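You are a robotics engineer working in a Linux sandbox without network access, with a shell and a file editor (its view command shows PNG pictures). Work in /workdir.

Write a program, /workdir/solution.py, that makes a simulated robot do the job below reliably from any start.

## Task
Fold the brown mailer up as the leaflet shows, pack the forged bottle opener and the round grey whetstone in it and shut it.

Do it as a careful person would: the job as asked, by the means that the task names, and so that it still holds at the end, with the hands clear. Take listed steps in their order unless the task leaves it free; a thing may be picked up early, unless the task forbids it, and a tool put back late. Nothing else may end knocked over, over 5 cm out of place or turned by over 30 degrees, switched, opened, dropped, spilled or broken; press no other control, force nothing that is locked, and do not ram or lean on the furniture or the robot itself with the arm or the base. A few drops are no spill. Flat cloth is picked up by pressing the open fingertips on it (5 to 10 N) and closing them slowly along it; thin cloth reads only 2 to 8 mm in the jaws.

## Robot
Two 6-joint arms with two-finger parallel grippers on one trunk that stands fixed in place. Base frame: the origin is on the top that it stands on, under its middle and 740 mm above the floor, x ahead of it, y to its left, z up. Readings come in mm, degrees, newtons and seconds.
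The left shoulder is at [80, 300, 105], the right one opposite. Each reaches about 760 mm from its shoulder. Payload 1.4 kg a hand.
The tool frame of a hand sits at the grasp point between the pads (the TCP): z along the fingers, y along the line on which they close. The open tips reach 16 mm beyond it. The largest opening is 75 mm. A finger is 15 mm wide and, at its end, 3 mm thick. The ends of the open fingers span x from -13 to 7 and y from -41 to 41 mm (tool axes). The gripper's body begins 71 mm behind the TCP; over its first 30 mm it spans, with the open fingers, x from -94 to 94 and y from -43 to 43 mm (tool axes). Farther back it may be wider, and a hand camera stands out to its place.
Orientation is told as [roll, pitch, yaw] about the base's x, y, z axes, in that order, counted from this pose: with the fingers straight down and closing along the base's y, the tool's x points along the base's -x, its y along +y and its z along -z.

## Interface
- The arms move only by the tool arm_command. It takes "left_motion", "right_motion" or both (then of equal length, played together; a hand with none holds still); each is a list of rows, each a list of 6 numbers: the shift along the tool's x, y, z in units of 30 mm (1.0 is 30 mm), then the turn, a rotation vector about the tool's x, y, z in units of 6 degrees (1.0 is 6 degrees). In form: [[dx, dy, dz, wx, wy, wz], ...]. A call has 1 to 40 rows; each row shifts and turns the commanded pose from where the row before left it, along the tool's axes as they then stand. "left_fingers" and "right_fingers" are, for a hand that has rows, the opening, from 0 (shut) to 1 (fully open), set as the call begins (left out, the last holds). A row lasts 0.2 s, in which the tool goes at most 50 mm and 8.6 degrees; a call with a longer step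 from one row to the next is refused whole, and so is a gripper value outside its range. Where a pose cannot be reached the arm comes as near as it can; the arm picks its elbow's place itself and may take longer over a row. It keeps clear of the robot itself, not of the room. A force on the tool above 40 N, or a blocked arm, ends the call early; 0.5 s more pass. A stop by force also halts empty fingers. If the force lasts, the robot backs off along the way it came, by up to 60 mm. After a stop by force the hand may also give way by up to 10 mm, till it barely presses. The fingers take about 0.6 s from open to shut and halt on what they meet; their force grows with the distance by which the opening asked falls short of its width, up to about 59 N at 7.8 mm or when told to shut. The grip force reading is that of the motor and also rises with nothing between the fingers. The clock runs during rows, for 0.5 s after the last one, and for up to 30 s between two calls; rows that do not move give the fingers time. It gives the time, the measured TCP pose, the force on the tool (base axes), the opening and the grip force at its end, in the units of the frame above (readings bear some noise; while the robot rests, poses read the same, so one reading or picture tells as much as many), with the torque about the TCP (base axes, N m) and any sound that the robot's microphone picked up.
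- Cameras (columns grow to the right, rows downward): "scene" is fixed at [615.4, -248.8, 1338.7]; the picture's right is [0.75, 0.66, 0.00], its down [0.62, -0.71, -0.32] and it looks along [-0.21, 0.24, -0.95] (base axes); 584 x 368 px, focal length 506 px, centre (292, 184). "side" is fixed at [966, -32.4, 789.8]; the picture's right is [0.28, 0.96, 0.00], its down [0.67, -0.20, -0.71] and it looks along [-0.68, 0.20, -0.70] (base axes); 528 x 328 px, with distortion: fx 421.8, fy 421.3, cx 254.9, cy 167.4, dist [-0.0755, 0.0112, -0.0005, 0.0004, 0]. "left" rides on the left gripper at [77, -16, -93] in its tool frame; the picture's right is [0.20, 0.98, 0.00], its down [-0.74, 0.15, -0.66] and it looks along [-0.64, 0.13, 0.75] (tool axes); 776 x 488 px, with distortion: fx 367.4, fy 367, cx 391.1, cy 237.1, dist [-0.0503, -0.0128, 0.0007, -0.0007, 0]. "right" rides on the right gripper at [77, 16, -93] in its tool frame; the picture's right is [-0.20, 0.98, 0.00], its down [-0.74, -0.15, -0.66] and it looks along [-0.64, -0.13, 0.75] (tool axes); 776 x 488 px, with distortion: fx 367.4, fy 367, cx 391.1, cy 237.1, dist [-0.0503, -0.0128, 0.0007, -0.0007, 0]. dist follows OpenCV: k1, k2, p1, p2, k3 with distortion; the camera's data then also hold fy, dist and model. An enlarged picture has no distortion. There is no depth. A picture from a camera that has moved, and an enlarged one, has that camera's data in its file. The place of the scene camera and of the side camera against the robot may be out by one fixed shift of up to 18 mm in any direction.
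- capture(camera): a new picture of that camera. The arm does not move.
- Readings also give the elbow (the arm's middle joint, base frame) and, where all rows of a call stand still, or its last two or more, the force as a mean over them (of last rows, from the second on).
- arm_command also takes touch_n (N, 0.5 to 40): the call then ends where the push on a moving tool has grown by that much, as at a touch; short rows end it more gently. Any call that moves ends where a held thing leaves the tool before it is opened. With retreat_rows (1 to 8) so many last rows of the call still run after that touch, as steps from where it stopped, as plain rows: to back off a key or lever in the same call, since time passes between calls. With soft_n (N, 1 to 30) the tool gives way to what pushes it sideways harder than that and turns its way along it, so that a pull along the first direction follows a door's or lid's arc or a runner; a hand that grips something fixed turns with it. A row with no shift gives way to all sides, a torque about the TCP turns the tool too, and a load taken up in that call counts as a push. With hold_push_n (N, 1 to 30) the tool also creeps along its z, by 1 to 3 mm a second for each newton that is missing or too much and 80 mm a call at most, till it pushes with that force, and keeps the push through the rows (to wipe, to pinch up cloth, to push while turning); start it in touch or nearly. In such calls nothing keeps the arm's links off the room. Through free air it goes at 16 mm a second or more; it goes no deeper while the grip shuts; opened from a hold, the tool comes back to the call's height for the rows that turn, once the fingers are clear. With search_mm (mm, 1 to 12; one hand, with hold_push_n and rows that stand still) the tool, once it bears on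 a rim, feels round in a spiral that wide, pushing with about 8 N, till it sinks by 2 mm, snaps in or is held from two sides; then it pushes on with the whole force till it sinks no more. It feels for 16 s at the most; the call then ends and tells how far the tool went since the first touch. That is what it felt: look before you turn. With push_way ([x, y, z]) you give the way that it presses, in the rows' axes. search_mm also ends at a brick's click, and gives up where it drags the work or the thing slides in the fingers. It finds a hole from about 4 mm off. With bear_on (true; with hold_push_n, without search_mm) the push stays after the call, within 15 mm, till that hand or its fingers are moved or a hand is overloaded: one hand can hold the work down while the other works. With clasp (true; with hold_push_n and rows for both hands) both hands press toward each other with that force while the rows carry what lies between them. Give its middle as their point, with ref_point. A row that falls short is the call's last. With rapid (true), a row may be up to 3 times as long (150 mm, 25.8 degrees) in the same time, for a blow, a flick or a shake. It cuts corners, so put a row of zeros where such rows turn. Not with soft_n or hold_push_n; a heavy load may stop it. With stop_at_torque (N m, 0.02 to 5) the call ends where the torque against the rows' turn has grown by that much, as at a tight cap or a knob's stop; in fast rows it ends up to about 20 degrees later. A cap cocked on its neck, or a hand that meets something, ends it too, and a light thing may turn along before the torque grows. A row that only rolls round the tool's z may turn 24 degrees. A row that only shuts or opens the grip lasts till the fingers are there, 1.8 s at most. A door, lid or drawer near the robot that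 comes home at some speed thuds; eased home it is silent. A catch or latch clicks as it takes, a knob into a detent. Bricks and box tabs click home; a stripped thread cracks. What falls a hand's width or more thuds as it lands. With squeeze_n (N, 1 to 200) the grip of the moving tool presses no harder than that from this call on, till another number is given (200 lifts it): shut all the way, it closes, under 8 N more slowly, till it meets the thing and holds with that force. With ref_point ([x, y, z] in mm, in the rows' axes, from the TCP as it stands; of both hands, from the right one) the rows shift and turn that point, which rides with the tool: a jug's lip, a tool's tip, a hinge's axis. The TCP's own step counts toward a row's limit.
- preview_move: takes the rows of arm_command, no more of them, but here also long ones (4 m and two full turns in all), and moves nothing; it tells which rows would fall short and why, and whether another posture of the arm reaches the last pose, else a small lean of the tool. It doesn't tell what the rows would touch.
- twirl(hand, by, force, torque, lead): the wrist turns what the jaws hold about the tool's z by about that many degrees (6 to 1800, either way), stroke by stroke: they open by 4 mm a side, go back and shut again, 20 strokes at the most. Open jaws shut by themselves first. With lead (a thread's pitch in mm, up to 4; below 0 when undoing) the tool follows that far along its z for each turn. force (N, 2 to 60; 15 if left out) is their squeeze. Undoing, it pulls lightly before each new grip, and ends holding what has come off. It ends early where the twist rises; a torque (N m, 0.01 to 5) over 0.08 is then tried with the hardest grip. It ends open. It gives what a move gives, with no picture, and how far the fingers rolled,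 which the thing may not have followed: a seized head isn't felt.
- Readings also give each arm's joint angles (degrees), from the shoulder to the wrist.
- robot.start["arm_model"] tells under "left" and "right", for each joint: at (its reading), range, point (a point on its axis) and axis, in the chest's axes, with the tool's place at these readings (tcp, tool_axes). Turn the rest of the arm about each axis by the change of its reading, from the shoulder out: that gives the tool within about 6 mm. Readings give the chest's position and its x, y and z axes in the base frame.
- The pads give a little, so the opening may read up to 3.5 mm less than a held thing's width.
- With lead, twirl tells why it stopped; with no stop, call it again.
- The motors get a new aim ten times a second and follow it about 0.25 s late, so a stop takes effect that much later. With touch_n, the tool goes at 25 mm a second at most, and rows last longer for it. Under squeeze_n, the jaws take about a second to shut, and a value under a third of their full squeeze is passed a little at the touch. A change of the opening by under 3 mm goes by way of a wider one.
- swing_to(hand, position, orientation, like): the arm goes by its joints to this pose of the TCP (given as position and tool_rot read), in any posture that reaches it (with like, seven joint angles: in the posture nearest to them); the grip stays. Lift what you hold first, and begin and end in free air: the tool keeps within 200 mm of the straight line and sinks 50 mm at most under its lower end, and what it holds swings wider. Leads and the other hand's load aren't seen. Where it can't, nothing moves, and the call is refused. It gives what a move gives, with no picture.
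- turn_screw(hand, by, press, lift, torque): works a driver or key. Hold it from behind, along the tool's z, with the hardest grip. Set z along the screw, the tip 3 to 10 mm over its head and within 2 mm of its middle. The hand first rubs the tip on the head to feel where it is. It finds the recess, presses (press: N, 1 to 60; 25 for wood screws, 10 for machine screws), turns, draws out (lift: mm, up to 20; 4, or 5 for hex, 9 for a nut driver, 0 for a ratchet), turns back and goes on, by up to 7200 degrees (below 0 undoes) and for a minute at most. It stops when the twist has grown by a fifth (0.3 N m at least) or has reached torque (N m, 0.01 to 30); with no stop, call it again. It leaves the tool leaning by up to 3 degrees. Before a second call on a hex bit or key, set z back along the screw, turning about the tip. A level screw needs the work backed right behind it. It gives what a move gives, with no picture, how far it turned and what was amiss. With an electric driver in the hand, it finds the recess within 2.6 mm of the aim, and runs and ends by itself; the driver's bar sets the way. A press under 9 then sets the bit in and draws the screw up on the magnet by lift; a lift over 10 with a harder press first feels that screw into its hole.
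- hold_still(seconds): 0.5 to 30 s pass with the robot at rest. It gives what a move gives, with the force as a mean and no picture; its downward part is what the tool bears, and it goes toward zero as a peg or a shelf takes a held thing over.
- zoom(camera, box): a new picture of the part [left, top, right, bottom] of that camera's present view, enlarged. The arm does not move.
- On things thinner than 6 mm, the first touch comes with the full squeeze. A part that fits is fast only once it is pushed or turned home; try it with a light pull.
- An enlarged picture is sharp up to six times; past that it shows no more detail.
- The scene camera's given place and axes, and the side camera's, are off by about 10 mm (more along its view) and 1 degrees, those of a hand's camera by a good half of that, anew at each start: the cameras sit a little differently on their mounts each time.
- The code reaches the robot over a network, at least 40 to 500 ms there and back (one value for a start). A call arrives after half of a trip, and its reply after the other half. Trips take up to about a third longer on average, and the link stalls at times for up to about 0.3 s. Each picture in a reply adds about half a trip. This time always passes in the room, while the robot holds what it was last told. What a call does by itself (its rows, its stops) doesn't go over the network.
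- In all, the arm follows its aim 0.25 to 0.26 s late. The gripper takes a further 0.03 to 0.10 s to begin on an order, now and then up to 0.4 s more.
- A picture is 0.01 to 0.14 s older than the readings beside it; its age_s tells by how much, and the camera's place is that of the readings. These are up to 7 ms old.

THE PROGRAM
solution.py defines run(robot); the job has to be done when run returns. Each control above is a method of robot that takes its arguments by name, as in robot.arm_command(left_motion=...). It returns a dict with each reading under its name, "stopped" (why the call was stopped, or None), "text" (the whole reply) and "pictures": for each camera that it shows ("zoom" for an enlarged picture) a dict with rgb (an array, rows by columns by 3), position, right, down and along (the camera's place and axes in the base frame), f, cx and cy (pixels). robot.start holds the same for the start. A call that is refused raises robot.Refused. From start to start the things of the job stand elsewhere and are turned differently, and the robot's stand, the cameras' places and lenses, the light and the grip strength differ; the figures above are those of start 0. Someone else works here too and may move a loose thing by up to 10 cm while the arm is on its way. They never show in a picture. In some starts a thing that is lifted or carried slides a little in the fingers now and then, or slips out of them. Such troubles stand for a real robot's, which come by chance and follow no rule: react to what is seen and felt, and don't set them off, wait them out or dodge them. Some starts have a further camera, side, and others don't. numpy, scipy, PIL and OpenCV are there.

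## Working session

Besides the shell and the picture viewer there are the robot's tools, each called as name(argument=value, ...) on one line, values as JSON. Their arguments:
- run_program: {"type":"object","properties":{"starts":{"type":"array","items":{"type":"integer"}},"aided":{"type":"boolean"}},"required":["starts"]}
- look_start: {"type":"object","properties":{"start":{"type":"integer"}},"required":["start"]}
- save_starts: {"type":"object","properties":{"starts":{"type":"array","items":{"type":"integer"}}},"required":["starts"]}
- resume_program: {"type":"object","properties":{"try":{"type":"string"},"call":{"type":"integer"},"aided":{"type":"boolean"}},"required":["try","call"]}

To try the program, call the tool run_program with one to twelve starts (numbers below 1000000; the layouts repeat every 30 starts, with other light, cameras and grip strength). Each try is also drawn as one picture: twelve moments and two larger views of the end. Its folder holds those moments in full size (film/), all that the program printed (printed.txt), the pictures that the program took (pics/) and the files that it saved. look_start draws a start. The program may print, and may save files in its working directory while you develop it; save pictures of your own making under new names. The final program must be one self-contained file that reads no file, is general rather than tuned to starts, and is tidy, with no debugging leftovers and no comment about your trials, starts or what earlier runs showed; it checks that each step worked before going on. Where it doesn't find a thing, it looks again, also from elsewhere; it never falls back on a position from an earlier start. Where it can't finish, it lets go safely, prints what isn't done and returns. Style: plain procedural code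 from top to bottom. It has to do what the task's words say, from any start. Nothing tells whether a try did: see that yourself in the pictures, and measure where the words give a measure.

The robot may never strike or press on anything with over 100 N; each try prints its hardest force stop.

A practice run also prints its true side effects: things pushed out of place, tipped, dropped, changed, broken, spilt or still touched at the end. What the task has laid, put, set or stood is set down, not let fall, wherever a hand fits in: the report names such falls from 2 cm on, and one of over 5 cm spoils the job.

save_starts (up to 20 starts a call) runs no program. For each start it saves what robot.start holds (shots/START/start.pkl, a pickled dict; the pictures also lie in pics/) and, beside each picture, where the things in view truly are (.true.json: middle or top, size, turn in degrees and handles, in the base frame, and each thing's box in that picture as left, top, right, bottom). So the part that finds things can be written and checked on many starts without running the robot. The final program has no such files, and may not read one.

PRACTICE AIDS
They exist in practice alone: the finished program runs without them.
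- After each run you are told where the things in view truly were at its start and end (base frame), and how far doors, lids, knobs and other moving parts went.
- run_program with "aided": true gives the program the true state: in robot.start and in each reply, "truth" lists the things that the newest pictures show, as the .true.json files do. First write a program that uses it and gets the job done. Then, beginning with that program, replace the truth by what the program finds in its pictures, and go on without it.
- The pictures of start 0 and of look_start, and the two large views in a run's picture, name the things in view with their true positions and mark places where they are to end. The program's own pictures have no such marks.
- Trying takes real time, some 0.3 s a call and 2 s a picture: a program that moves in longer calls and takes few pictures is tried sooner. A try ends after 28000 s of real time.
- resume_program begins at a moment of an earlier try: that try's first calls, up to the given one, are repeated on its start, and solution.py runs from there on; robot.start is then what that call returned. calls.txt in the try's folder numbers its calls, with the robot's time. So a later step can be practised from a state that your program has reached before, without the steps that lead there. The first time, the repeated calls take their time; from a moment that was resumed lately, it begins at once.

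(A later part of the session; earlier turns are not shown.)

```bash
cd /workdir; cat dev/arm.py dev/see.py
```

```text
# The arms: joint ranges, stiffness (N mm per radian) and link lengths.
SIDE = {"left": 1, "right": -1}
RANGE = np.array([[-148, 173], [-88, 118], [2, 175], [-88, 88], [2, 178], [-118, 118]], float)
STIFFNESS = np.array([80, 80, 80, 10, 10, 10]) * 1e3
UPPER, FORE, FORE_BEND, WRIST, TOOL = 264.0, 252.24, np.radians(13.76), 74.0, np.array([44.1, 0, 165.9])
UP, TIP = np.array([0, 0, 1.0]), np.array([0, 0, 16.0])
FINGER = [(16, -5, 5, 0, 2.5), (0, -13, 7, 0, 4.5), (-10, -24, 7, 0, 6.5), (-20, -35, 7, 0, 10),
          (-35, -52, 8, 0, 16.5), (-57, -85, 10, 0, 26)]
state = {}


def about(i, angle):
    """Rotation about the x, y or z axis, in radians."""
    m, j, k = np.eye(3), (i + 1) % 3, (i + 2) % 3
    m[j, j] = m[k, k] = np.cos(angle)
    m[k, j], m[j, k] = np.sin(angle), -np.sin(angle)
    return m


def turn_of(matrix):
    """Rotation vector in degrees."""
    return np.degrees(Rotation.from_matrix(matrix).as_rotvec())


def forward(hand, joints):
    """Place and axes of the TCP."""
    s, q = SIDE[hand], np.radians(joints)
    a, b, c = q[1], q[1] + q[2] - FORE_BEND, q[1] + q[2] + q[3]
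    swing = about(2, -s * q[0])
    wrist = swing @ [20 + UPPER * np.sin(a) + FORE * np.sin(b) + WRIST * np.sin(c), 0,
                     UPPER * np.cos(a) + FORE * np.cos(b) + WRIST * np.cos(c)] + [60, 300 * s, 105]
    axes = swing @ about(1, c) @ about(0, -s * (q[4] - np.pi / 2)) @ about(2, -s * q[5])
    return wrist + axes @ TOOL, axes


def inverse(hand, place, axes):
    """Joint angles for a pose of the TCP, and by how much they stay within reach."""
    s = SIDE[hand]
    w = place - axes @ TOOL - [60, 300 * s, 105]
    swing = np.arctan2(w[1], w[0])
    m = about(2, -swing) @ axes
    pitch = np.arctan2(m[0, 2], m[2, 2]) % (2 * np.pi)
    r, z = np.hypot(w[0], w[1]) - 20 - WRIST * np.sin(pitch), w[2] - WRIST * np.cos(pitch)
    bend = np.arccos(np.clip((r * r + z * z - UPPER ** 2 - FORE ** 2) / (2 * UPPER * FORE), -1, 1))
    lift = np.arctan2(r, z) - np.arctan2(FORE * np.sin(bend), UPPER + FORE * np.cos(bend))
    q = np.degrees([-s * swing, lift, bend + FORE_BEND, pitch - lift - bend - FORE_BEND,
                    np.pi / 2 - s * np.arcsin(np.clip(-m[1, 2], -1, 1)), -s * np.arctan2(m[1, 0], m[1, 1])])
    return q, min(np.min(q - RANGE[:, 0]), np.min(RANGE[:, 1] - q), UPPER + FORE - np.hypot(r, z))


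def jacobian(hand, joints, point):
    """Shift of a point of the tool (mm) and the tool's turn (degrees) for one degree of each joint."""
    place, axes = forward(hand, joints)
    columns = []
    for step in np.eye(6) * 0.01:
        p, r = forward(hand, joints + step)
        d = r @ axes.T
        columns.append(np.r_[p + r @ point - place - axes @ point, np.degrees([d[2, 1], d[0, 2], d[1, 0]])] / 0.01)
    return np.array(columns).T


def call(name, **arguments):
    """One call to the robot; keeps the newest readings."""
    reply = getattr(state["robot"], name)(**arguments)
    if "left_position" in reply:
        state["reply"] = reply
    return reply


def joints_read(hand):
    return np.delete(np.array(state["reply"][hand + "_joint angles"], float), 2)


def joints_now(hand):
    """The joint readings, refined by the pose reading."""
    reply = state["reply"]
    axes = Rotation.from_euler("xyz", reply[hand + "_tool_rot"], degrees=True).as_matrix() @ np.diag([-1.0, 1, -1])
    q = joints_read(hand)
    p, r = forward(hand, q)
    slope = jacobian(hand, q, np.zeros(3))
    miss = np.r_[reply[hand + "_position"] - p, turn_of(axes @ r.T)]
    weight = np.diag([1, 1, 1, 4, 4, 4]) / 0.3 ** 2
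    return q + np.linalg.solve(slope.T @ weight @ slope + np.eye(6) / 0.12 ** 2, slope.T @ weight @ miss)


def offsets(hand):
    """By how much the true joint angles differ from their readings."""
    return state["belief"][3:9] if hand == "left" else state["belief"][9:15]


def box_frame():
    x, y, yaw = state["belief"][:3]
    return np.array([x, y, 0.0]), spin(UP, yaw)


def width(hand):
    return state["reply"][hand + "_width"]


def hand_pose(hand, point=TIP):
    """Where a point of the tool truly is, and the tool's axes, in the box's frame."""
    p, r = forward(hand, joints_now(hand) + offsets(hand))
    centre, frame = box_frame()
    return frame.T @ (p + r @ point - centre), frame.T @ r


def pose(place, axes, point=TIP, push=(0, 0, 0)):
    """A waypoint in the box's frame: that point of the tool at that place, pushing with that force."""
    return np.array(place, float), axes, np.array(point, float), np.array(push, float)


def pointing(z, x):
    """Tool axes with the fingers along z and the camera's side toward x."""
    z = unit(z)
    x = unit(np.array(x, float) - z * np.dot(x, z))
    return np.stack([x, np.cross(z, x), z], 1)


def solve(hand, waypoint):
    """Joint readings at a waypoint, the extra aim that gives its push, and the room left in reach."""
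    place, axes, point, push = waypoint
    centre, frame = box_frame()
    q, room = inverse(hand, centre + frame @ (place - axes @ point), frame @ axes)
    extra = np.zeros(6)
    if push.any():
        extra = np.degrees(np.degrees(jacobian(hand, q, point)[:3].T @ (frame @ push)) / STIFFNESS)
    q = q - offsets(hand)
    return q, extra, min(room, inverse(hand, *forward(hand, q + extra))[1])


def trace(hand, waypoints, step, turn):
    """Joint goals and extra aims, one for each row, along straight lines through the waypoints."""
    p, r = forward(hand, state["goal"][hand] + offsets(hand))
    centre, frame = box_frame()
    p, r, had, out = frame.T @ (p - centre), frame.T @ r, state["extra"][hand], []
    for place, axes, point, push in waypoints:
        start, rotation = p + r @ point, turn_of(axes @ r.T)
        extra = solve(hand, (place, axes, point, push))[1]
        count = int(np.ceil(max(np.linalg.norm(place - start) / step, np.linalg.norm(rotation) / turn,
                                np.abs(extra - had).max() / 2.5, 1)))
        for t in np.arange(1, count + 1) / count:
            between = Rotation.from_rotvec(np.radians(rotation * t)).as_matrix() @ r
            q, _, room = solve(hand, pose(start + t * (place - start), between, point))
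            if room < 0:
                raise Stuck("the %s arm cannot reach its way" % hand)
            out.append((q, had + t * (extra - had)))
        p, r, had = place - axes @ point, axes, extra
    return out


def take_stock(hand):
    """Takes the measured pose as the commanded one, as the robot does at the start and after a stop."""
    q = joints_now(hand)
    state["goal"][hand], state["aim"][hand] = q, forward(hand, q)
    state["extra"][hand], state["lead"][hand] = np.zeros(6), np.zeros(6)


def play(plans, fingers=None, rest=0, **options):
    """Runs joint goals on one or both arms, leading each joint by its friction."""
    fingers, count = fingers or {}, max(len(plan) for plan in plans.values())
    aims = {}
    for hand, plan in plans.items():
        plan = plan or [(state["goal"][hand], state["extra"][hand])]
        at, lead, aims[hand] = joints_now(hand), state["lead"][hand], []
        if state["extra"][hand].any():
            at = state["goal"][hand]
        for q, extra in plan + plan[-1:] * (max(count, 1) - len(plan)):
            moving = np.abs(q - at) > 0.1
            lead = np.where(moving, np.sign(q - at), lead)
            at = np.where(moving, q, at)
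            aims[hand].append(np.clip(q + extra + lead * state["slack"][hand] + state["bias"][hand],
                                      RANGE[:, 0] + 0.5, RANGE[:, 1] - 0.5))
        state["goal"][hand], state["extra"][hand], state["lead"][hand] = *plan[-1], lead
    rows = {hand: [] for hand in plans}
    for i in range(max(count, 1)):
        ends = {hand: forward(hand, aims[hand][i]) for hand in plans}
        parts = max(int(max(np.linalg.norm(ends[h][0] - state["aim"][h][0]) / 48,
                            np.linalg.norm(turn_of(state["aim"][h][1].T @ ends[h][1])) / 8.4)) + 1 for h in plans)
        for hand in plans:
            (p, r), (p1, r1) = state["aim"][hand], ends[hand]
            rotation = turn_of(r.T @ r1) / parts
            for _ in range(parts):
                rows[hand].append([float(v) for v in np.r_[r.T @ (p1 - p) / parts / 30, rotation / 6]])
                r = r @ Rotation.from_rotvec(np.radians(rotation)).as_matrix()
            state["aim"][hand] = ends[hand]
    for hand in plans:
        rows[hand] += [[0.0] * 6] * rest
    for first in range(0, len(rows[hand]), 40):
        arguments = {h + "_motion": rows[h][first:first + 40] for h in plans}
        arguments.update({h + "_fingers": float(np.clip(mm / 75, 0, 1)) for h, mm in fingers.items()})
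        reply = call("arm_command", **arguments, **options)
        if reply["stopped"] or "out of reach" in reply["text"]:
            for hand in plans:
                take_stock(hand)
            raise Stuck("a move was stopped: %s" % (reply["stopped"] or "out of reach"))


def move(hand, waypoints, opening=None, step=20, turn=6, rest=0, **options):
    """Moves one hand along straight lines; step and turn are those of a row of 0.2 s."""
    play({hand: trace(hand, waypoints, step, turn)}, None if opening is None else {hand: opening}, rest, **options)


def swing(goals, fingers=None):
    """Moves hands through free air to lists of joint angles."""
    plans = {}
    for hand, stations in goals.items():
        q, plans[hand] = state["goal"][hand], []
        for goal in np.array(stations, float):
            count = int(np.abs((goal - q) / [5, 5, 6, 7, 7, 8]).max()) + 2
            plans[hand] += [(q + (goal - q) * t, np.zeros(6)) for t in np.arange(1, count + 1) / count]
            q = goal
    play(plans, fingers)


def travel(waypoints, fingers=None):
    """Moves hands through free air, joint by joint."""
    goals = {hand: [solve(hand, waypoint) for waypoint in way] for hand, way in waypoints.items()}
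    for hand, way in goals.items():
        if min(room for _, _, room in way) < 0:
            raise Stuck("the %s arm cannot reach its goal" % hand)
    swing({hand: [q for q, _, _ in way] for hand, way in goals.items()}, fingers)


class Stuck(Exception):
    """A step that cannot be done."""


def finger_points(opening, side):
    """Corners of one finger in the tool's frame, section by section."""
    return np.array([[(x, side * (opening / 2 + y), z) for x in (x0, x1) for y in (y0, y1)] for z, x0, x1, y0, y1 in FINGER], float)


def tool_view(hand):
    """A new picture of a hand's camera, with the camera's place in the tool's frame."""
    pic = dict(call("capture", camera=hand)["pictures"][hand])
    s = SIDE[hand]
    u, _, v = np.linalg.svd([[0.2028 * s, 0.9792, 0], [-0.7390, 0.1531 * s, -0.6561], [-0.6425, 0.1331 * s, 0.7547]])
    pic["right"], pic["down"], pic["along"] = u @ v
    pic["position"] = np.array([77.3, -15.7 * s, -93.2])
    return moved(pic, *state["mount"][hand], np.zeros(3))


def find_tip(pic, opening, side):
    """The middle of the last few pixels of a fingertip that is seen against the card."""
    tip, root = project(pic, [[3, side * (opening / 2 + 1.5), 16], [3, side * (opening / 2 + 4.5), -10]])[0]
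    corner, ahead = tip.astype(int) - [60, 40], unit(tip - root)
    part = tint(cv2.GaussianBlur(pic["rgb"], (0, 0), 0.7))[corner[1]:corner[1] + 115, corner[0]:corner[0] + 120]
    warmth = cv2.GaussianBlur(part[..., 0] + part[..., 1] + part[..., 2], (0, 0), 1.0)
    level = (np.percentile(warmth, 3) + np.percentile(warmth, 60)) / 2
    blob = cv2.morphologyEx((warmth < level).astype(np.uint8), cv2.MORPH_OPEN, np.ones((5, 5), np.uint8))
    count, labels, stats, _ = cv2.connectedComponentsWithStats(blob)
    if count < 2:
        return None
    points = np.argwhere(labels == 1 + np.argmax(stats[1:, 4]))[:, ::-1]
    end = points[np.argsort(points @ ahead)[-30:]].mean(0) + corner
    size = 4
    grid = (np.stack(np.meshgrid(*[np.arange(-16 * size, 16 * size + 1) / size] * 2), -1) + end)
    bright = sample(pic["rgb"].astype(np.float32), grid) @ np.array([0.6, 0.4, 0], np.float32)
    bright = cv2.GaussianBlur(bright, (0, 0), 2.0)
    near = np.linalg.norm(grid - end + 7 * ahead, axis=-1) < 3
    dark, light = np.median(bright[near]), np.median(bright[(grid - end) @ ahead > 7])
    if light < 1.25 * dark:
        return None
    blob = cv2.morphologyEx((bright < (dark + light) / 2).astype(np.uint8), cv2.MORPH_OPEN, np.ones((13, 13), np.uint8))
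    labels = cv2.connectedComponents(blob)[1]
    points = grid[labels == np.median(labels[near])]
    return points[np.argsort(points @ ahead)[-70 * size * size:]].mean(0)


def find_mount(hand):
    """Finds how a hand's camera sits, from its open fingertips over the card."""
    state["mount"][hand] = np.eye(3), np.zeros(3)
    pic, opening = tool_view(hand), 75.0
    tips = [find_tip(pic, opening, side) for side in (-1, 1)]
    if tips[0] is None or tips[1] is None:
        return False
    marks = np.array([[TIP_MARK[0], side * (opening / 2 + TIP_MARK[1]), TIP_MARK[2]] for side in (-1, 1)])
    spread, x = np.array([0.4, 0.4, 0.4, 6, 6, 6]), np.zeros(6)

    def mount(x):
        turn = Rotation.from_rotvec(np.radians(x[:3])).as_matrix()
        return turn, x[3:] + pic["position"] - turn @ pic["position"]

    def miss(x):
        return np.r_[(project(moved(pic, *mount(x), np.zeros(3)), marks)[0] - tips).ravel() / 0.5, x / spread]

    fit = least_squares(miss, x)
    state["mount"][hand] = mount(fit.x)
    return np.sum(fit.fun ** 2) < 60


TIP_MARK = (3.3, 1.8, 15.8)


def finger_mask(pic, opening):
    """Where the hand's own fingers are in its picture."""
    mask = np.zeros(pic["rgb"].shape[:2], np.uint8)
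    for side in (-1, 1):
        sections = project(pic, finger_points(opening, side))[0]
        for a, b in zip(sections[:-1], sections[1:]):
            cv2.fillConvexPoly(mask, cv2.convexHull(np.clip(np.r_[a, b], -3000, 3000).astype(np.int32)), 1)
    mask[int(0.8 * len(mask)):] = 1
    return cv2.dilate(mask, np.ones((17, 17), np.uint8))


def doubt(place=0.0, yaw=0.0):
    """Allows that the box has moved by about that much."""
    state["spread"][:3, :3] += np.diag([place, place, yaw]) ** 2


def look(hand, loose=None, reaches=(24, 12, 6, 4, 3), share=0.35):
    """Fits the mailer in a hand's picture; corrects the box's place, the arm's offsets and the loose folds."""
    pic = tool_view(hand)
    block, q = finger_mask(pic, width(hand)), joints_now(hand)
    own = slice(3, 9) if hand == "left" else slice(9, 15)
    change = np.abs(q - state["looked"][hand]).max()
    state["spread"][own, own] += np.eye(6) * (0.1 + 0.01 * min(change, 60)) ** 2
    state["looked"][hand] = q
    tip, axes = hand_pose(hand)
    slope, frame = np.zeros((6, 15)), box_frame()[1]
    arm = jacobian(hand, q + offsets(hand), TIP)
    slope[:3, own], slope[3:, own] = frame.T @ arm[3:], frame.T @ arm[:3]
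    slope[3:, :2], slope[2, 2], slope[3:, 2] = -frame.T[:, :2], -1, -np.radians(np.cross(UP, tip))
    expected = slope @ state["spread"] @ slope.T
    sd = np.sqrt(np.diag(expected))
    fit = fit_view(moved(pic, axes, tip - axes @ TIP, np.zeros(3)), state["folds"], loose or {},
                   2 * sd[:3] + 0.5, 2 * sd[3:] + 1.5, tip, reaches, block)
    if fit is None or fit["good"] < 40 or fit["share"] < share:
        return None
    gain = state["spread"] @ slope.T @ np.linalg.inv(expected + fit["cover"][:6, :6] + np.diag([0.1] * 3 + [0.2] * 3) ** 2)
    state["belief"] += gain @ fit["change"][:6]
    state["spread"] = (np.eye(15) - gain @ slope) @ state["spread"]
    state["folds"] = fit["folds"]
    return fit


def begin(robot):
    state.update(robot=robot, reply=robot.start, belief=np.zeros(15), folds={}, calibrated=set(),
                 spread=np.diag([15.0, 15, 2] + [0.7, 1, 1, 2.5, 2.5, 2.5] * 2) ** 2)
    state["scene error"] = np.zeros(3)
    for key in ("goal", "aim", "extra", "lead", "slack", "bias", "mount", "looked"):
        state[key] = {}
    for hand in SIDE:
        q = joints_now(hand)
        state["goal"][hand], state["looked"][hand], state["aim"][hand] = q, q, forward(hand, q)
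        for key in ("extra", "lead", "bias"):
            state[key][hand] = np.zeros(6)
        state["slack"][hand] = np.array([0.33, 0.75, 0.5, 0.33, 0.5, 0.5])
        state["mount"][hand] = np.eye(3), np.zeros(3)
```

```bash
cd /workdir; cat dev/find.py dev/job.py dev/dbg.py dev/build.py dev/last.sh
```

```text
CARD_TINT = np.array([0.12, 0.17])


def robot_mask(pic, skip=None):
    """Where the robot stands in a picture."""
    limbs = [([10, 0, 0], [10, 0, 50], 55), ([10, 0, 0], [10, 0, 1000], 25)]
    for hand, s in SIDE.items():
        place, axes = forward(hand, joints_now(hand))
        foot, elbow, wrist = np.array([60, 300 * s, 0]), state["reply"][hand + "_elbow"], place - axes @ TOOL
        limbs += [(foot - [0, 70, 0], foot + [0, 70, 0], 45), (foot, foot + 130 * UP, 55), (foot + 105 * UP, elbow, 45)]
        if hand != skip:
            limbs += [(elbow, wrist, 55), (wrist, place - 80 * axes[:, 2], 75), (wrist, place, 45), (wrist, place + axes @ [87, 0, -105], 25)]
    mask = np.zeros(pic["rgb"].shape[:2], np.uint8)
    for a, b, radius in limbs:
        for (u, v), depth in zip(*project(pic, np.linspace(a, b, 24))):
            if depth > 100 and max(abs(u), abs(v)) < 3000:
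                cv2.circle(mask, (int(u), int(v)), int(pic["f"] * radius / depth), 1, -1)
    return mask


def picture(camera):
    """A new picture with its camera in the base frame, and with a mask of the robot."""
    if camera not in SIDE:
        pic = call("capture", camera=camera)["pictures"][camera]
        return {**pic, "mask": robot_mask(pic)}
    pic = tool_view(camera)
    place, axes = forward(camera, joints_now(camera) + offsets(camera))
    pic = {**moved(pic, axes, place, np.zeros(3)), "mask": finger_mask(pic, width(camera))}
    pic["mask"] |= robot_mask(pic, camera)
    return pic


def from_above(pic, centre, half, cell, height):
    """A picture laid out on a level plane round a place: its tints, and where they are valid."""
    steps = np.arange(-int(half / cell), int(half / cell) + 1) * cell
    x, y = np.meshgrid(centre[0] + steps, centre[1] + steps)
    points = np.stack([x, y, np.full(x.shape, height)], -1)
    uv, depth = project(pic, points)
    rows, columns = pic["mask"].shape
    valid = (depth > 30) & (uv[..., 0] > 1) & (uv[..., 0] < columns - 2) & (uv[..., 1] > 1) & (uv[..., 1] < rows - 2)
    valid &= np.linalg.norm(points - pic["position"], axis=-1) < 4 * pic["position"][2]
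    uv = np.clip(uv, -10, 2000)
    return sample(tint(cv2.GaussianBlur(pic["rgb"], (0, 0), 0.7)), uv), valid & (sample(pic["mask"], uv) == 0)


def best_match(evidence, shape, centre, cell, yaws):
    """The place, turn and score at which a stencil fits a map of evidence best."""
    middle, best = (len(shape) - 1) / 2, (-np.inf, None)
    for yaw in yaws:
        stencil = cv2.warpAffine(shape, cv2.getRotationMatrix2D((middle, middle), -float(yaw), 1), shape.shape)
        scores = cv2.matchTemplate(evidence.astype(np.float32), stencil, cv2.TM_CCORR)
        _, score, _, at = cv2.minMaxLoc(scores)
        if score > best[0]:
            best = score, np.r_[centre[:2] + (np.array(at) - (len(scores) - 1) / 2) * cell, yaw]
    return best[1], best[0] / np.abs(shape).sum()


def find_blank(pic, centre, reach, yaws):
    """The flat mailer's place and turn near a place, from its colour against the table, and how well it fits."""
    cell, half = 5.0, 300
    steps = np.arange(-half, half + 1, cell)
    grid = np.stack(np.meshgrid(steps, steps), -1)
    card = np.any([inside(name, grid, 1.0) for name in NAMES], 0).astype(np.uint8)
    shape = card * np.where(cv2.erode(card, np.ones((13, 13))), 0.3, 1.0) - (cv2.dilate(card, np.ones((13, 13))) - card)
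    colour, valid = from_above(pic, centre, half + reach, cell, CARD)
    if valid.sum() < 300:
        return None, 0.0
    bright = valid & (colour[..., 0] > np.percentile(colour[valid, 0], 85) - 0.45)
    counts = np.histogram2d(*colour[bright, 1:].T, bins=100, range=[[-0.3, 0.7]] * 2)[0]
    counts, (da, db) = cv2.GaussianBlur(counts, (0, 0), 2), np.round(CARD_TINT * 100).astype(int)
    pairs = counts[:-da, :-db] * counts[da:, db:]
    brown = np.array(np.unravel_index(pairs.argmax(), pairs.shape)) / 100 - 0.295 + CARD_TINT
    like = np.clip(3 - np.linalg.norm(colour[..., 1:] - brown, axis=-1) / 0.036, -1, 1)
    like[colour[..., 0] < np.median(colour[bright, 0]) - 0.8] = -0.3
    return best_match(like * valid, shape.astype(np.float32), np.array(centre, float), cell, yaws)


# Where the mailer is folded (x, y, yaw), and where its middle is kept while it is turned there.
BENCH, TURNING_SPOT, MIDDLE = np.array([230.0, 4, -90]), np.array([236.0, 4]), np.array([0, 40.0, 0])
ALOFT = [0, -5, 62, 70, 90, 0]
HAND = {1: "right", -1: "left"}
TAG = {1: "+", -1: "-"}
X, Y = np.array([1.0, 0, 0]), np.array([0, 1.0, 0])


def to_box(point):
    centre, frame = box_frame()
    return frame.T @ (np.array(point, float) - centre)


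def wrapped(degrees):
    return (degrees + 180) % 360 - 180


def leaning(toward, tilt, camera):
    """Tool axes with the hand leaning that way from upright, and its camera on the given side."""
    return spin(np.cross(UP, toward), tilt) @ pointing(-UP, camera)


def facing(hand, place, tilt=12, roll=60):
    """Tool axes at a place for a hand that leans toward its own shoulder, its camera rolled aside."""
    back = unit((to_box([60, 300 * SIDE[hand], 0]) - place) * [1, 1, 0])
    return leaning(back, tilt, spin(UP, roll * SIDE[hand]) @ back)


def both(waypoints, step=20, turn=6, **options):
    """Moves several hands at once along straight lines."""
    play({hand: trace(hand, way, step, turn) for hand, way in waypoints.items()}, **options)


def grip(hand, opening, squeeze=200, rest=2):
    play({hand: []}, {hand: opening}, rest, squeeze_n=squeeze)


def lift(*hands, by=40):
    """Takes the strain out of the arms where they stand, then lifts the hands."""
    ways = {}
    for hand in hands:
        place, axes = hand_pose(hand)
        ways[hand] = [pose(place, axes, push=(0, 0, -4))] if state["extra"][hand].any() else []
        ways[hand] += [pose(place + 4 * UP, axes), pose(place + by * UP, axes)]
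    both(ways, step=12)


def bear_down(spots, force):
    """Sets fingertips on the card: {hand: (place, axes)}."""
    both({hand: [pose(place + 12 * UP, axes)] for hand, (place, axes) in spots.items()})
    both({hand: [pose(place - UP, axes), pose(place - UP, axes, push=-force * UP)] for hand, (place, axes) in spots.items()}, step=5)


def rise():
    """Takes both hands straight up, above all that stands on the table, and ahead of their shoulders."""
    ways = {}
    for hand in SIDE:
        place, axes = hand_pose(hand)
        back = facing(hand, place, 0, 0)[:, 0]
        ways[hand] = [pose([*place[:2], z], spin(np.cross(UP, back), tilt) @ axes) for z, tilt in ((140, 8), (220, 24), (320, 44))]
    both(ways, step=30)
    swing({hand: [ALOFT] for hand in SIDE})


def on_card(point, margin=14):
    ring = point[:2] + margin * np.array([(np.cos(a), np.sin(a)) for a in np.arange(12) * np.pi / 6] + [(0, 0)])
    return np.any([inside(name, ring, 0.1) for name in NAMES], 0).all()


def slide(grips, goal):
    """Slides the flat mailer toward (x, y, yaw) under one fingertip or two: {hand: point of the card}."""
    force, creep = 8.0, 1.2
    bear_down({hand: (p, facing(hand, p)) for hand, p in grips.items()}, force)
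    middle, angle = np.mean(list(grips.values()), 0), wrapped(goal[2] - state["belief"][2])
    shift = to_box([*goal[:2], 0] + spin(UP, goal[2]) @ middle) - middle
    count = int(max(np.linalg.norm(shift) / 14, abs(angle) / 4)) + 2
    ways = {}
    for hand, p in grips.items():
        path = [middle + t * shift + spin(UP, t * angle) @ (p - middle) - UP for t in np.linspace(0, creep, count + 1)]
        ways[hand] = [pose(b, facing(hand, b), push=force * (0.5 * unit(b - a + 1e-6) - UP)) for a, b in zip(path, path[1:])]
    both(ways, step=50, turn=30)
    lift(*grips)
    state["belief"][:3] = goal
    find_flat(grips)


def find_flat(hands):
    """Finds the flat mailer again near where it was thought to be, under these hands."""
    expected = state["belief"][:3].copy()
    for camera in ["scene", *hands]:
        found, _ = find_blank(picture(camera), expected, 130, expected[2] + np.arange(-40, 41, 2))
        if found is not None:
            state["belief"][:3] = found + (state["scene error"] if camera == "scene" else 0)
            doubt(12, 3)
            if any(look(hand, reaches=WIDE, share=0.55) for hand in hands):
                if camera == "scene":
                    state["scene error"] = state["belief"][:3] - found
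                return
    raise Stuck("the mailer is not where it was expected")


def hover(grips):
    """Brings hands over points of the flat card, looks, and shuts the fingers."""
    known = {hand: hand in state["calibrated"] for hand in grips}
    travel({hand: [pose(p + 45 * UP, facing(hand, p))] for hand, p in grips.items()}, {hand: 0 if known[hand] else 75 for hand in grips})
    state["calibrated"] |= {hand for hand in grips if not known[hand] and find_mount(hand)}
    if not any([look(hand, reaches=WIDE, share=0.55) for hand in grips]):
        find_flat(grips)
    if not all(known.values()):
        play({hand: [] for hand in grips}, {hand: 0 for hand in grips}, 2)


WIDE = (40, 24, 12, 6, 4, 3)


def spot_for(yaw):
    """The mailer's place when its middle is on the turning spot."""
    return np.r_[TURNING_SPOT - (spin(UP, yaw) @ MIDDLE)[:2], yaw]


def elbow_room(hand, point):
    """How freely a hand works at a point: neither too near the robot nor too far from it."""
    reach = np.linalg.norm(to_box([60, 300 * SIDE[hand], 0]) - point)
    return min(reach - 200, 520 - reach, np.linalg.norm(to_box([10, 0, 0]) - point) - 160, 60)


def place_mailer():
    """Slides the flat mailer in front of the robot and turns its lid away from it."""
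    for _ in range(12):
        miss = BENCH - state["belief"][:3]
        miss[2] = wrapped(miss[2])
        goal = spot_for(state["belief"][2])
        if np.linalg.norm(miss[:2]) < 14 and abs(miss[2]) < 4:
            return
        if np.linalg.norm(goal[:2] - state["belief"][:2]) > (35 if abs(miss[2]) > 20 else 65):
            options = [(hand, np.array([x, y, CARD])) for hand in SIDE for x in (-75, 0, 75) for y in (-85, -20, 40, 90, 160)]
            hand, point = max(options, key=lambda option: elbow_room(*option) - np.linalg.norm(option[1] - MIDDLE) / 4)
            grips = {hand: point}
            swing({other: [ALOFT] for other in SIDE if other != hand})
        elif abs(miss[2]) > 20:
            stroke = miss[2] / np.ceil((abs(miss[2]) - 8) / 55)
            across = spin(UP, 90 - 0.58 * stroke - state["belief"][2]) @ X * 125
            middles = sorted((np.array([x, y, CARD]) for x in range(-40, 41, 5) for y in range(-10, 81, 5)), key=lambda p: np.linalg.norm(p - MIDDLE))
            middle = next(p for p in middles if on_card(p + across) and on_card(p - across))
            grips, goal = {"left": middle + across, "right": middle - across}, spot_for(state["belief"][2] + stroke)
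        else:
            grips, goal = {HAND[s]: np.array([128.0 * s, 35, CARD]) for s in HAND}, BENCH
        hover(grips)
        slide(grips, goal)
        say("slid")
    raise Stuck("the mailer would not slide into place")


def fold(name):
    return state["folds"].get(name, 0.0)


def on_panel(name, folds, x, y, off=0.0):
    """The point that lies that far off a panel's outer face, and the panel's axes, at these folds."""
    turns, shifts = panel_frames({**state["folds"], **folds})
    i = NAMES.index(name)
    return turns[i] @ [x, y, -off] + shifts[i], turns[i]


def prise(hand, names, crease, out, length, camera, tilt, wanted, most):
    """Lifts a flap off the table: one finger pins the card behind the crease, the other grips the edge by friction."""
    flat, axis, loose = leaning(camera, tilt, camera), np.cross(out, UP), {name: 8 for name in names}
    side = -np.sign(flat[:, 1] @ out)

    def rolled(roll, opening, back=0, force=0):
        axes = spin(axis, roll) @ flat
        return pose(crease - inset * out + (CARD - 1) * UP - back * axes[:, 2], axes, TIP + side * opening / 2 * Y, -force * UP)

    def edge(angle):
        run, rise = inset + length * np.cos(np.radians(angle)), length * np.sin(np.radians(angle))
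        return np.hypot(run, rise), np.degrees(np.arctan2(rise, run))

    for attempt in range(6):
        angle = max(sum(map(fold, names)), 0)
        if angle >= wanted:
            break
        peak = min(18 + 6 * angle, 40 + 1.6 * angle, most)
        inset = min(np.sqrt(70.5 ** 2 - (length * np.sin(np.radians(angle))) ** 2) - length * np.cos(np.radians(angle)), 30)
        (span, slope), (end_span, end_slope) = edge(angle), edge(peak)
        start = max(slope - 10, min(slope / 3, 3) - 2.6)
        end, narrow = start + end_slope - slope, np.cos(np.radians(slope - start))
        if attempt == 0:
            travel({hand: [rolled(start, 75, 70), rolled(start, 75, 25)]}, {hand: 75})
            look(hand, loose)
        move(hand, [rolled(start, 75, 25), rolled(start, 75, 8)], step=10)
        look(hand, loose)
        move(hand, [rolled(start, 75), rolled(start, 75, 0, 18)], step=5)
        say("  landed %.1f" % start, hand)
        move(hand, [rolled(start, span * narrow, 0, 18)], end_span * narrow - 9, rest=6, squeeze_n=11)
        say("  pinched %.1f" % (span * narrow), hand)
        move(hand, [rolled(end, end_span * narrow, 0, 18)], turn=3 if angle < 3 else 4, rest=14)
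        say("  rolled %.1f %.0f" % (end_span * narrow, peak), hand); shot(names[0])
        move(hand, [rolled(end, 75, 0, 18)], 75, rest=1, squeeze_n=200)
        move(hand, [rolled(end, 75, -1, 3), rolled(end, 75, 30)], step=10)
        doubt(2, 1)
        state["folds"].update({name: max(fold(name), 0.4 * peak / len(names)) for name in names})
        look(hand, loose)
    if attempt:
        travel({hand: [rolled(end / 2, 75, 90)]})
    say("prised", hand)
    return sum(map(fold, names)) >= wanted


# ---- development only ----
import builtins, pickle, copy, base64, zlib, time as _time
np.set_printoptions(precision=1, suppress=True, linewidth=220)
_LOG = open('log.txt', 'w'); _D = {'n': 0, 'log': [], 'truth': {}, 'looks': 0}
def print(*a): builtins.print(*a, file=_LOG, flush=True)
def _note(r):
    for t in r.get('truth') or []: _D['truth'][t['name'].replace('brown mailer ', '')] = dict(t, n=_D['n'])
_call = call
def call(name, **a):
    r = _call(name, **a); _D['n'] += 1; _note(r)
    rem = [l for l in r['text'].split('\n') if l and not l.startswith(('time', 'left_', 'right_', 'chest', 'left joints', 'right joints'))] if name == 'arm_command' else []
    if rem: print('   REMARK', _D['n'], rem)
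    _D['log'].append([_D['n'], name, {k: v for k, v in r.items() if k != 'pictures'}, snap()])
    if len(_D['log']) % 10 == 0: dump()
    return r
def snap(): return copy.deepcopy({k: v for k, v in state.items() if k != 'robot'} | {'reply': {k: v for k, v in state['reply'].items() if k not in ('pictures', 'truth', 'arm_model')}})
def dump(): pickle.dump(_D['log'], open('log.pkl', 'wb'))
TN = {'front wall': 'front', 'back wall': 'back', 'lid': 'lid', 'tuck flap': 'tuck'}
for _s, _t in (('right', '+'), ('left', '-')):
    for _a, _b in (('outer wall', 'outer'), ('wall top', 'top'), ('inner wall', 'inner'), ('front ear', 'front ear'), ('back ear', 'back ear'), ('lid wing', 'wing')):
        TN[_s + ' ' + _a] = _b + _t
def true_folds(): return {TN[k]: t['now'] for k, t in _D['truth'].items() if k in TN}
def true_box(): b = _D['truth']['brown mailer']; return np.array([*b['centre'][:2], b['yaw']])
def say(tag='', *hands):
    out = [tag, '#%d' % _D['n'], 't%.0f' % state['reply']['time']]
    for h in hands:
        p, r = hand_pose(h); out += [h[0].upper(), p, 'z', np.round(r[:, 2], 2).tolist(), 'w', width(h), 'dq', joints_now(h) - state['goal'][h]]
    if 'brown mailer' in _D['truth']:
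        b = _D['truth']['brown mailer']
        out += ['| box', true_box().astype(int), b['centre'][2], b['tilt'], ' '.join('%s%s=%.0f' % ('' if t['n'] == _D['n'] else '~', TN[k], t['now']) for k, t in _D['truth'].items() if k in TN and abs(t['now']) > 0.9)]
    print(*out)
def mark(name): _D['log'][-1][3] = snap(); print('MARK', name, _D['n']); dump()
def restore(robot, blob):
    _D['n'], s, _D['truth'] = pickle.loads(zlib.decompress(base64.b64decode(blob))); state.update(s); state['robot'] = robot
_look = look
def look(hand, *a, **k):
    fit = _look(hand, *a, **k)
    _D['log'][-1][3] = snap()
    if fit is None: print('   look', hand, _D['n'], 'FAILED'); return None
    im = fit['camera']['rgb'][:, :, ::-1].copy()
    for u, g in zip(*fit['marks']): cv2.circle(im, (int(round(u[0] * 16)), int(round(u[1] * 16))), 18, (0, 255, 0) if g else (0, 0, 255), -1, cv2.LINE_AA, 4)
    cv2.putText(im, '%d %s' % (_D['n'], hand), (5, 24), 0, 0.8, (0, 255, 255), 2); cv2.imwrite('fit_%03d.jpg' % _D['n'], im)
    loose = (a[0] if a else k.get('loose')) or {}
    print('   look', hand, _D['n'], 'good', fit['good'], '%.2f' % fit['share'], 'chg', fit['change'][:6], 'box', state['belief'][:3], 'dq', offsets(hand), ' '.join('%s=%.0f(%.0f)' % (n, fit['folds'][n], s) for n, s in zip(loose, fit['sd'][6:])))
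    return fit
def shot(*a, **k): pass
def force(h):
    q = joints_now(h); dq = state['goal'][h] + state['extra'][h] - q
    return box_frame()[1].T @ np.linalg.lstsq(np.degrees(jacobian(h, q, TIP)[:3]).T[:5] / STIFFNESS[:5, None], np.radians(dq)[:5], rcond=None)[0]
"""build.py EXPERIMENT [MARKFILE]: assembles a development solution.py"""
import sys,base64,zlib,os
parts=['model','fit','arm','see']+[p for p in('find','job') if os.path.exists(f'/workdir/dev/{p}.py')]+['dbg',sys.argv[1]]
s=''.join(open(f'/workdir/dev/{p}.py').read() for p in parts)
if len(sys.argv)>2:
    import pickle
    import glob
    d=glob.glob(f'/workdir/runs/{int(sys.argv[2]):03d}_*')[0]; L=[l for l in pickle.load(open(d+'/log.pkl','rb')) if l[0]<=int(sys.argv[3])]
    T={}
    for l in L:
        for t in l[2].get('truth') or []: T[t['name'].replace('brown mailer ','')]=dict(t,n=l[0])
    raw=pickle.dumps((L[-1][0],L[-1][3],T)); print(os.path.basename(d),'call',L[-1][0],L[-1][1])
    s+='\nBLOB=%r\n'%base64.b64encode(zlib.compress(raw)).decode()
else: s+='\nBLOB=None\n'
s+='''
def run(robot):
    try:
        if BLOB: restore(robot,BLOB)
        else: begin(robot); _note(robot.start)
        trial()
    except Exception:
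        import traceback; print(traceback.format_exc())
    dump()
'''
open('/workdir/solution.py','w').write(s)
#!/bin/bash
d=$(ls -d /workdir/runs/* | tail -1); echo $d; cat $d/log.txt; date +%T
```

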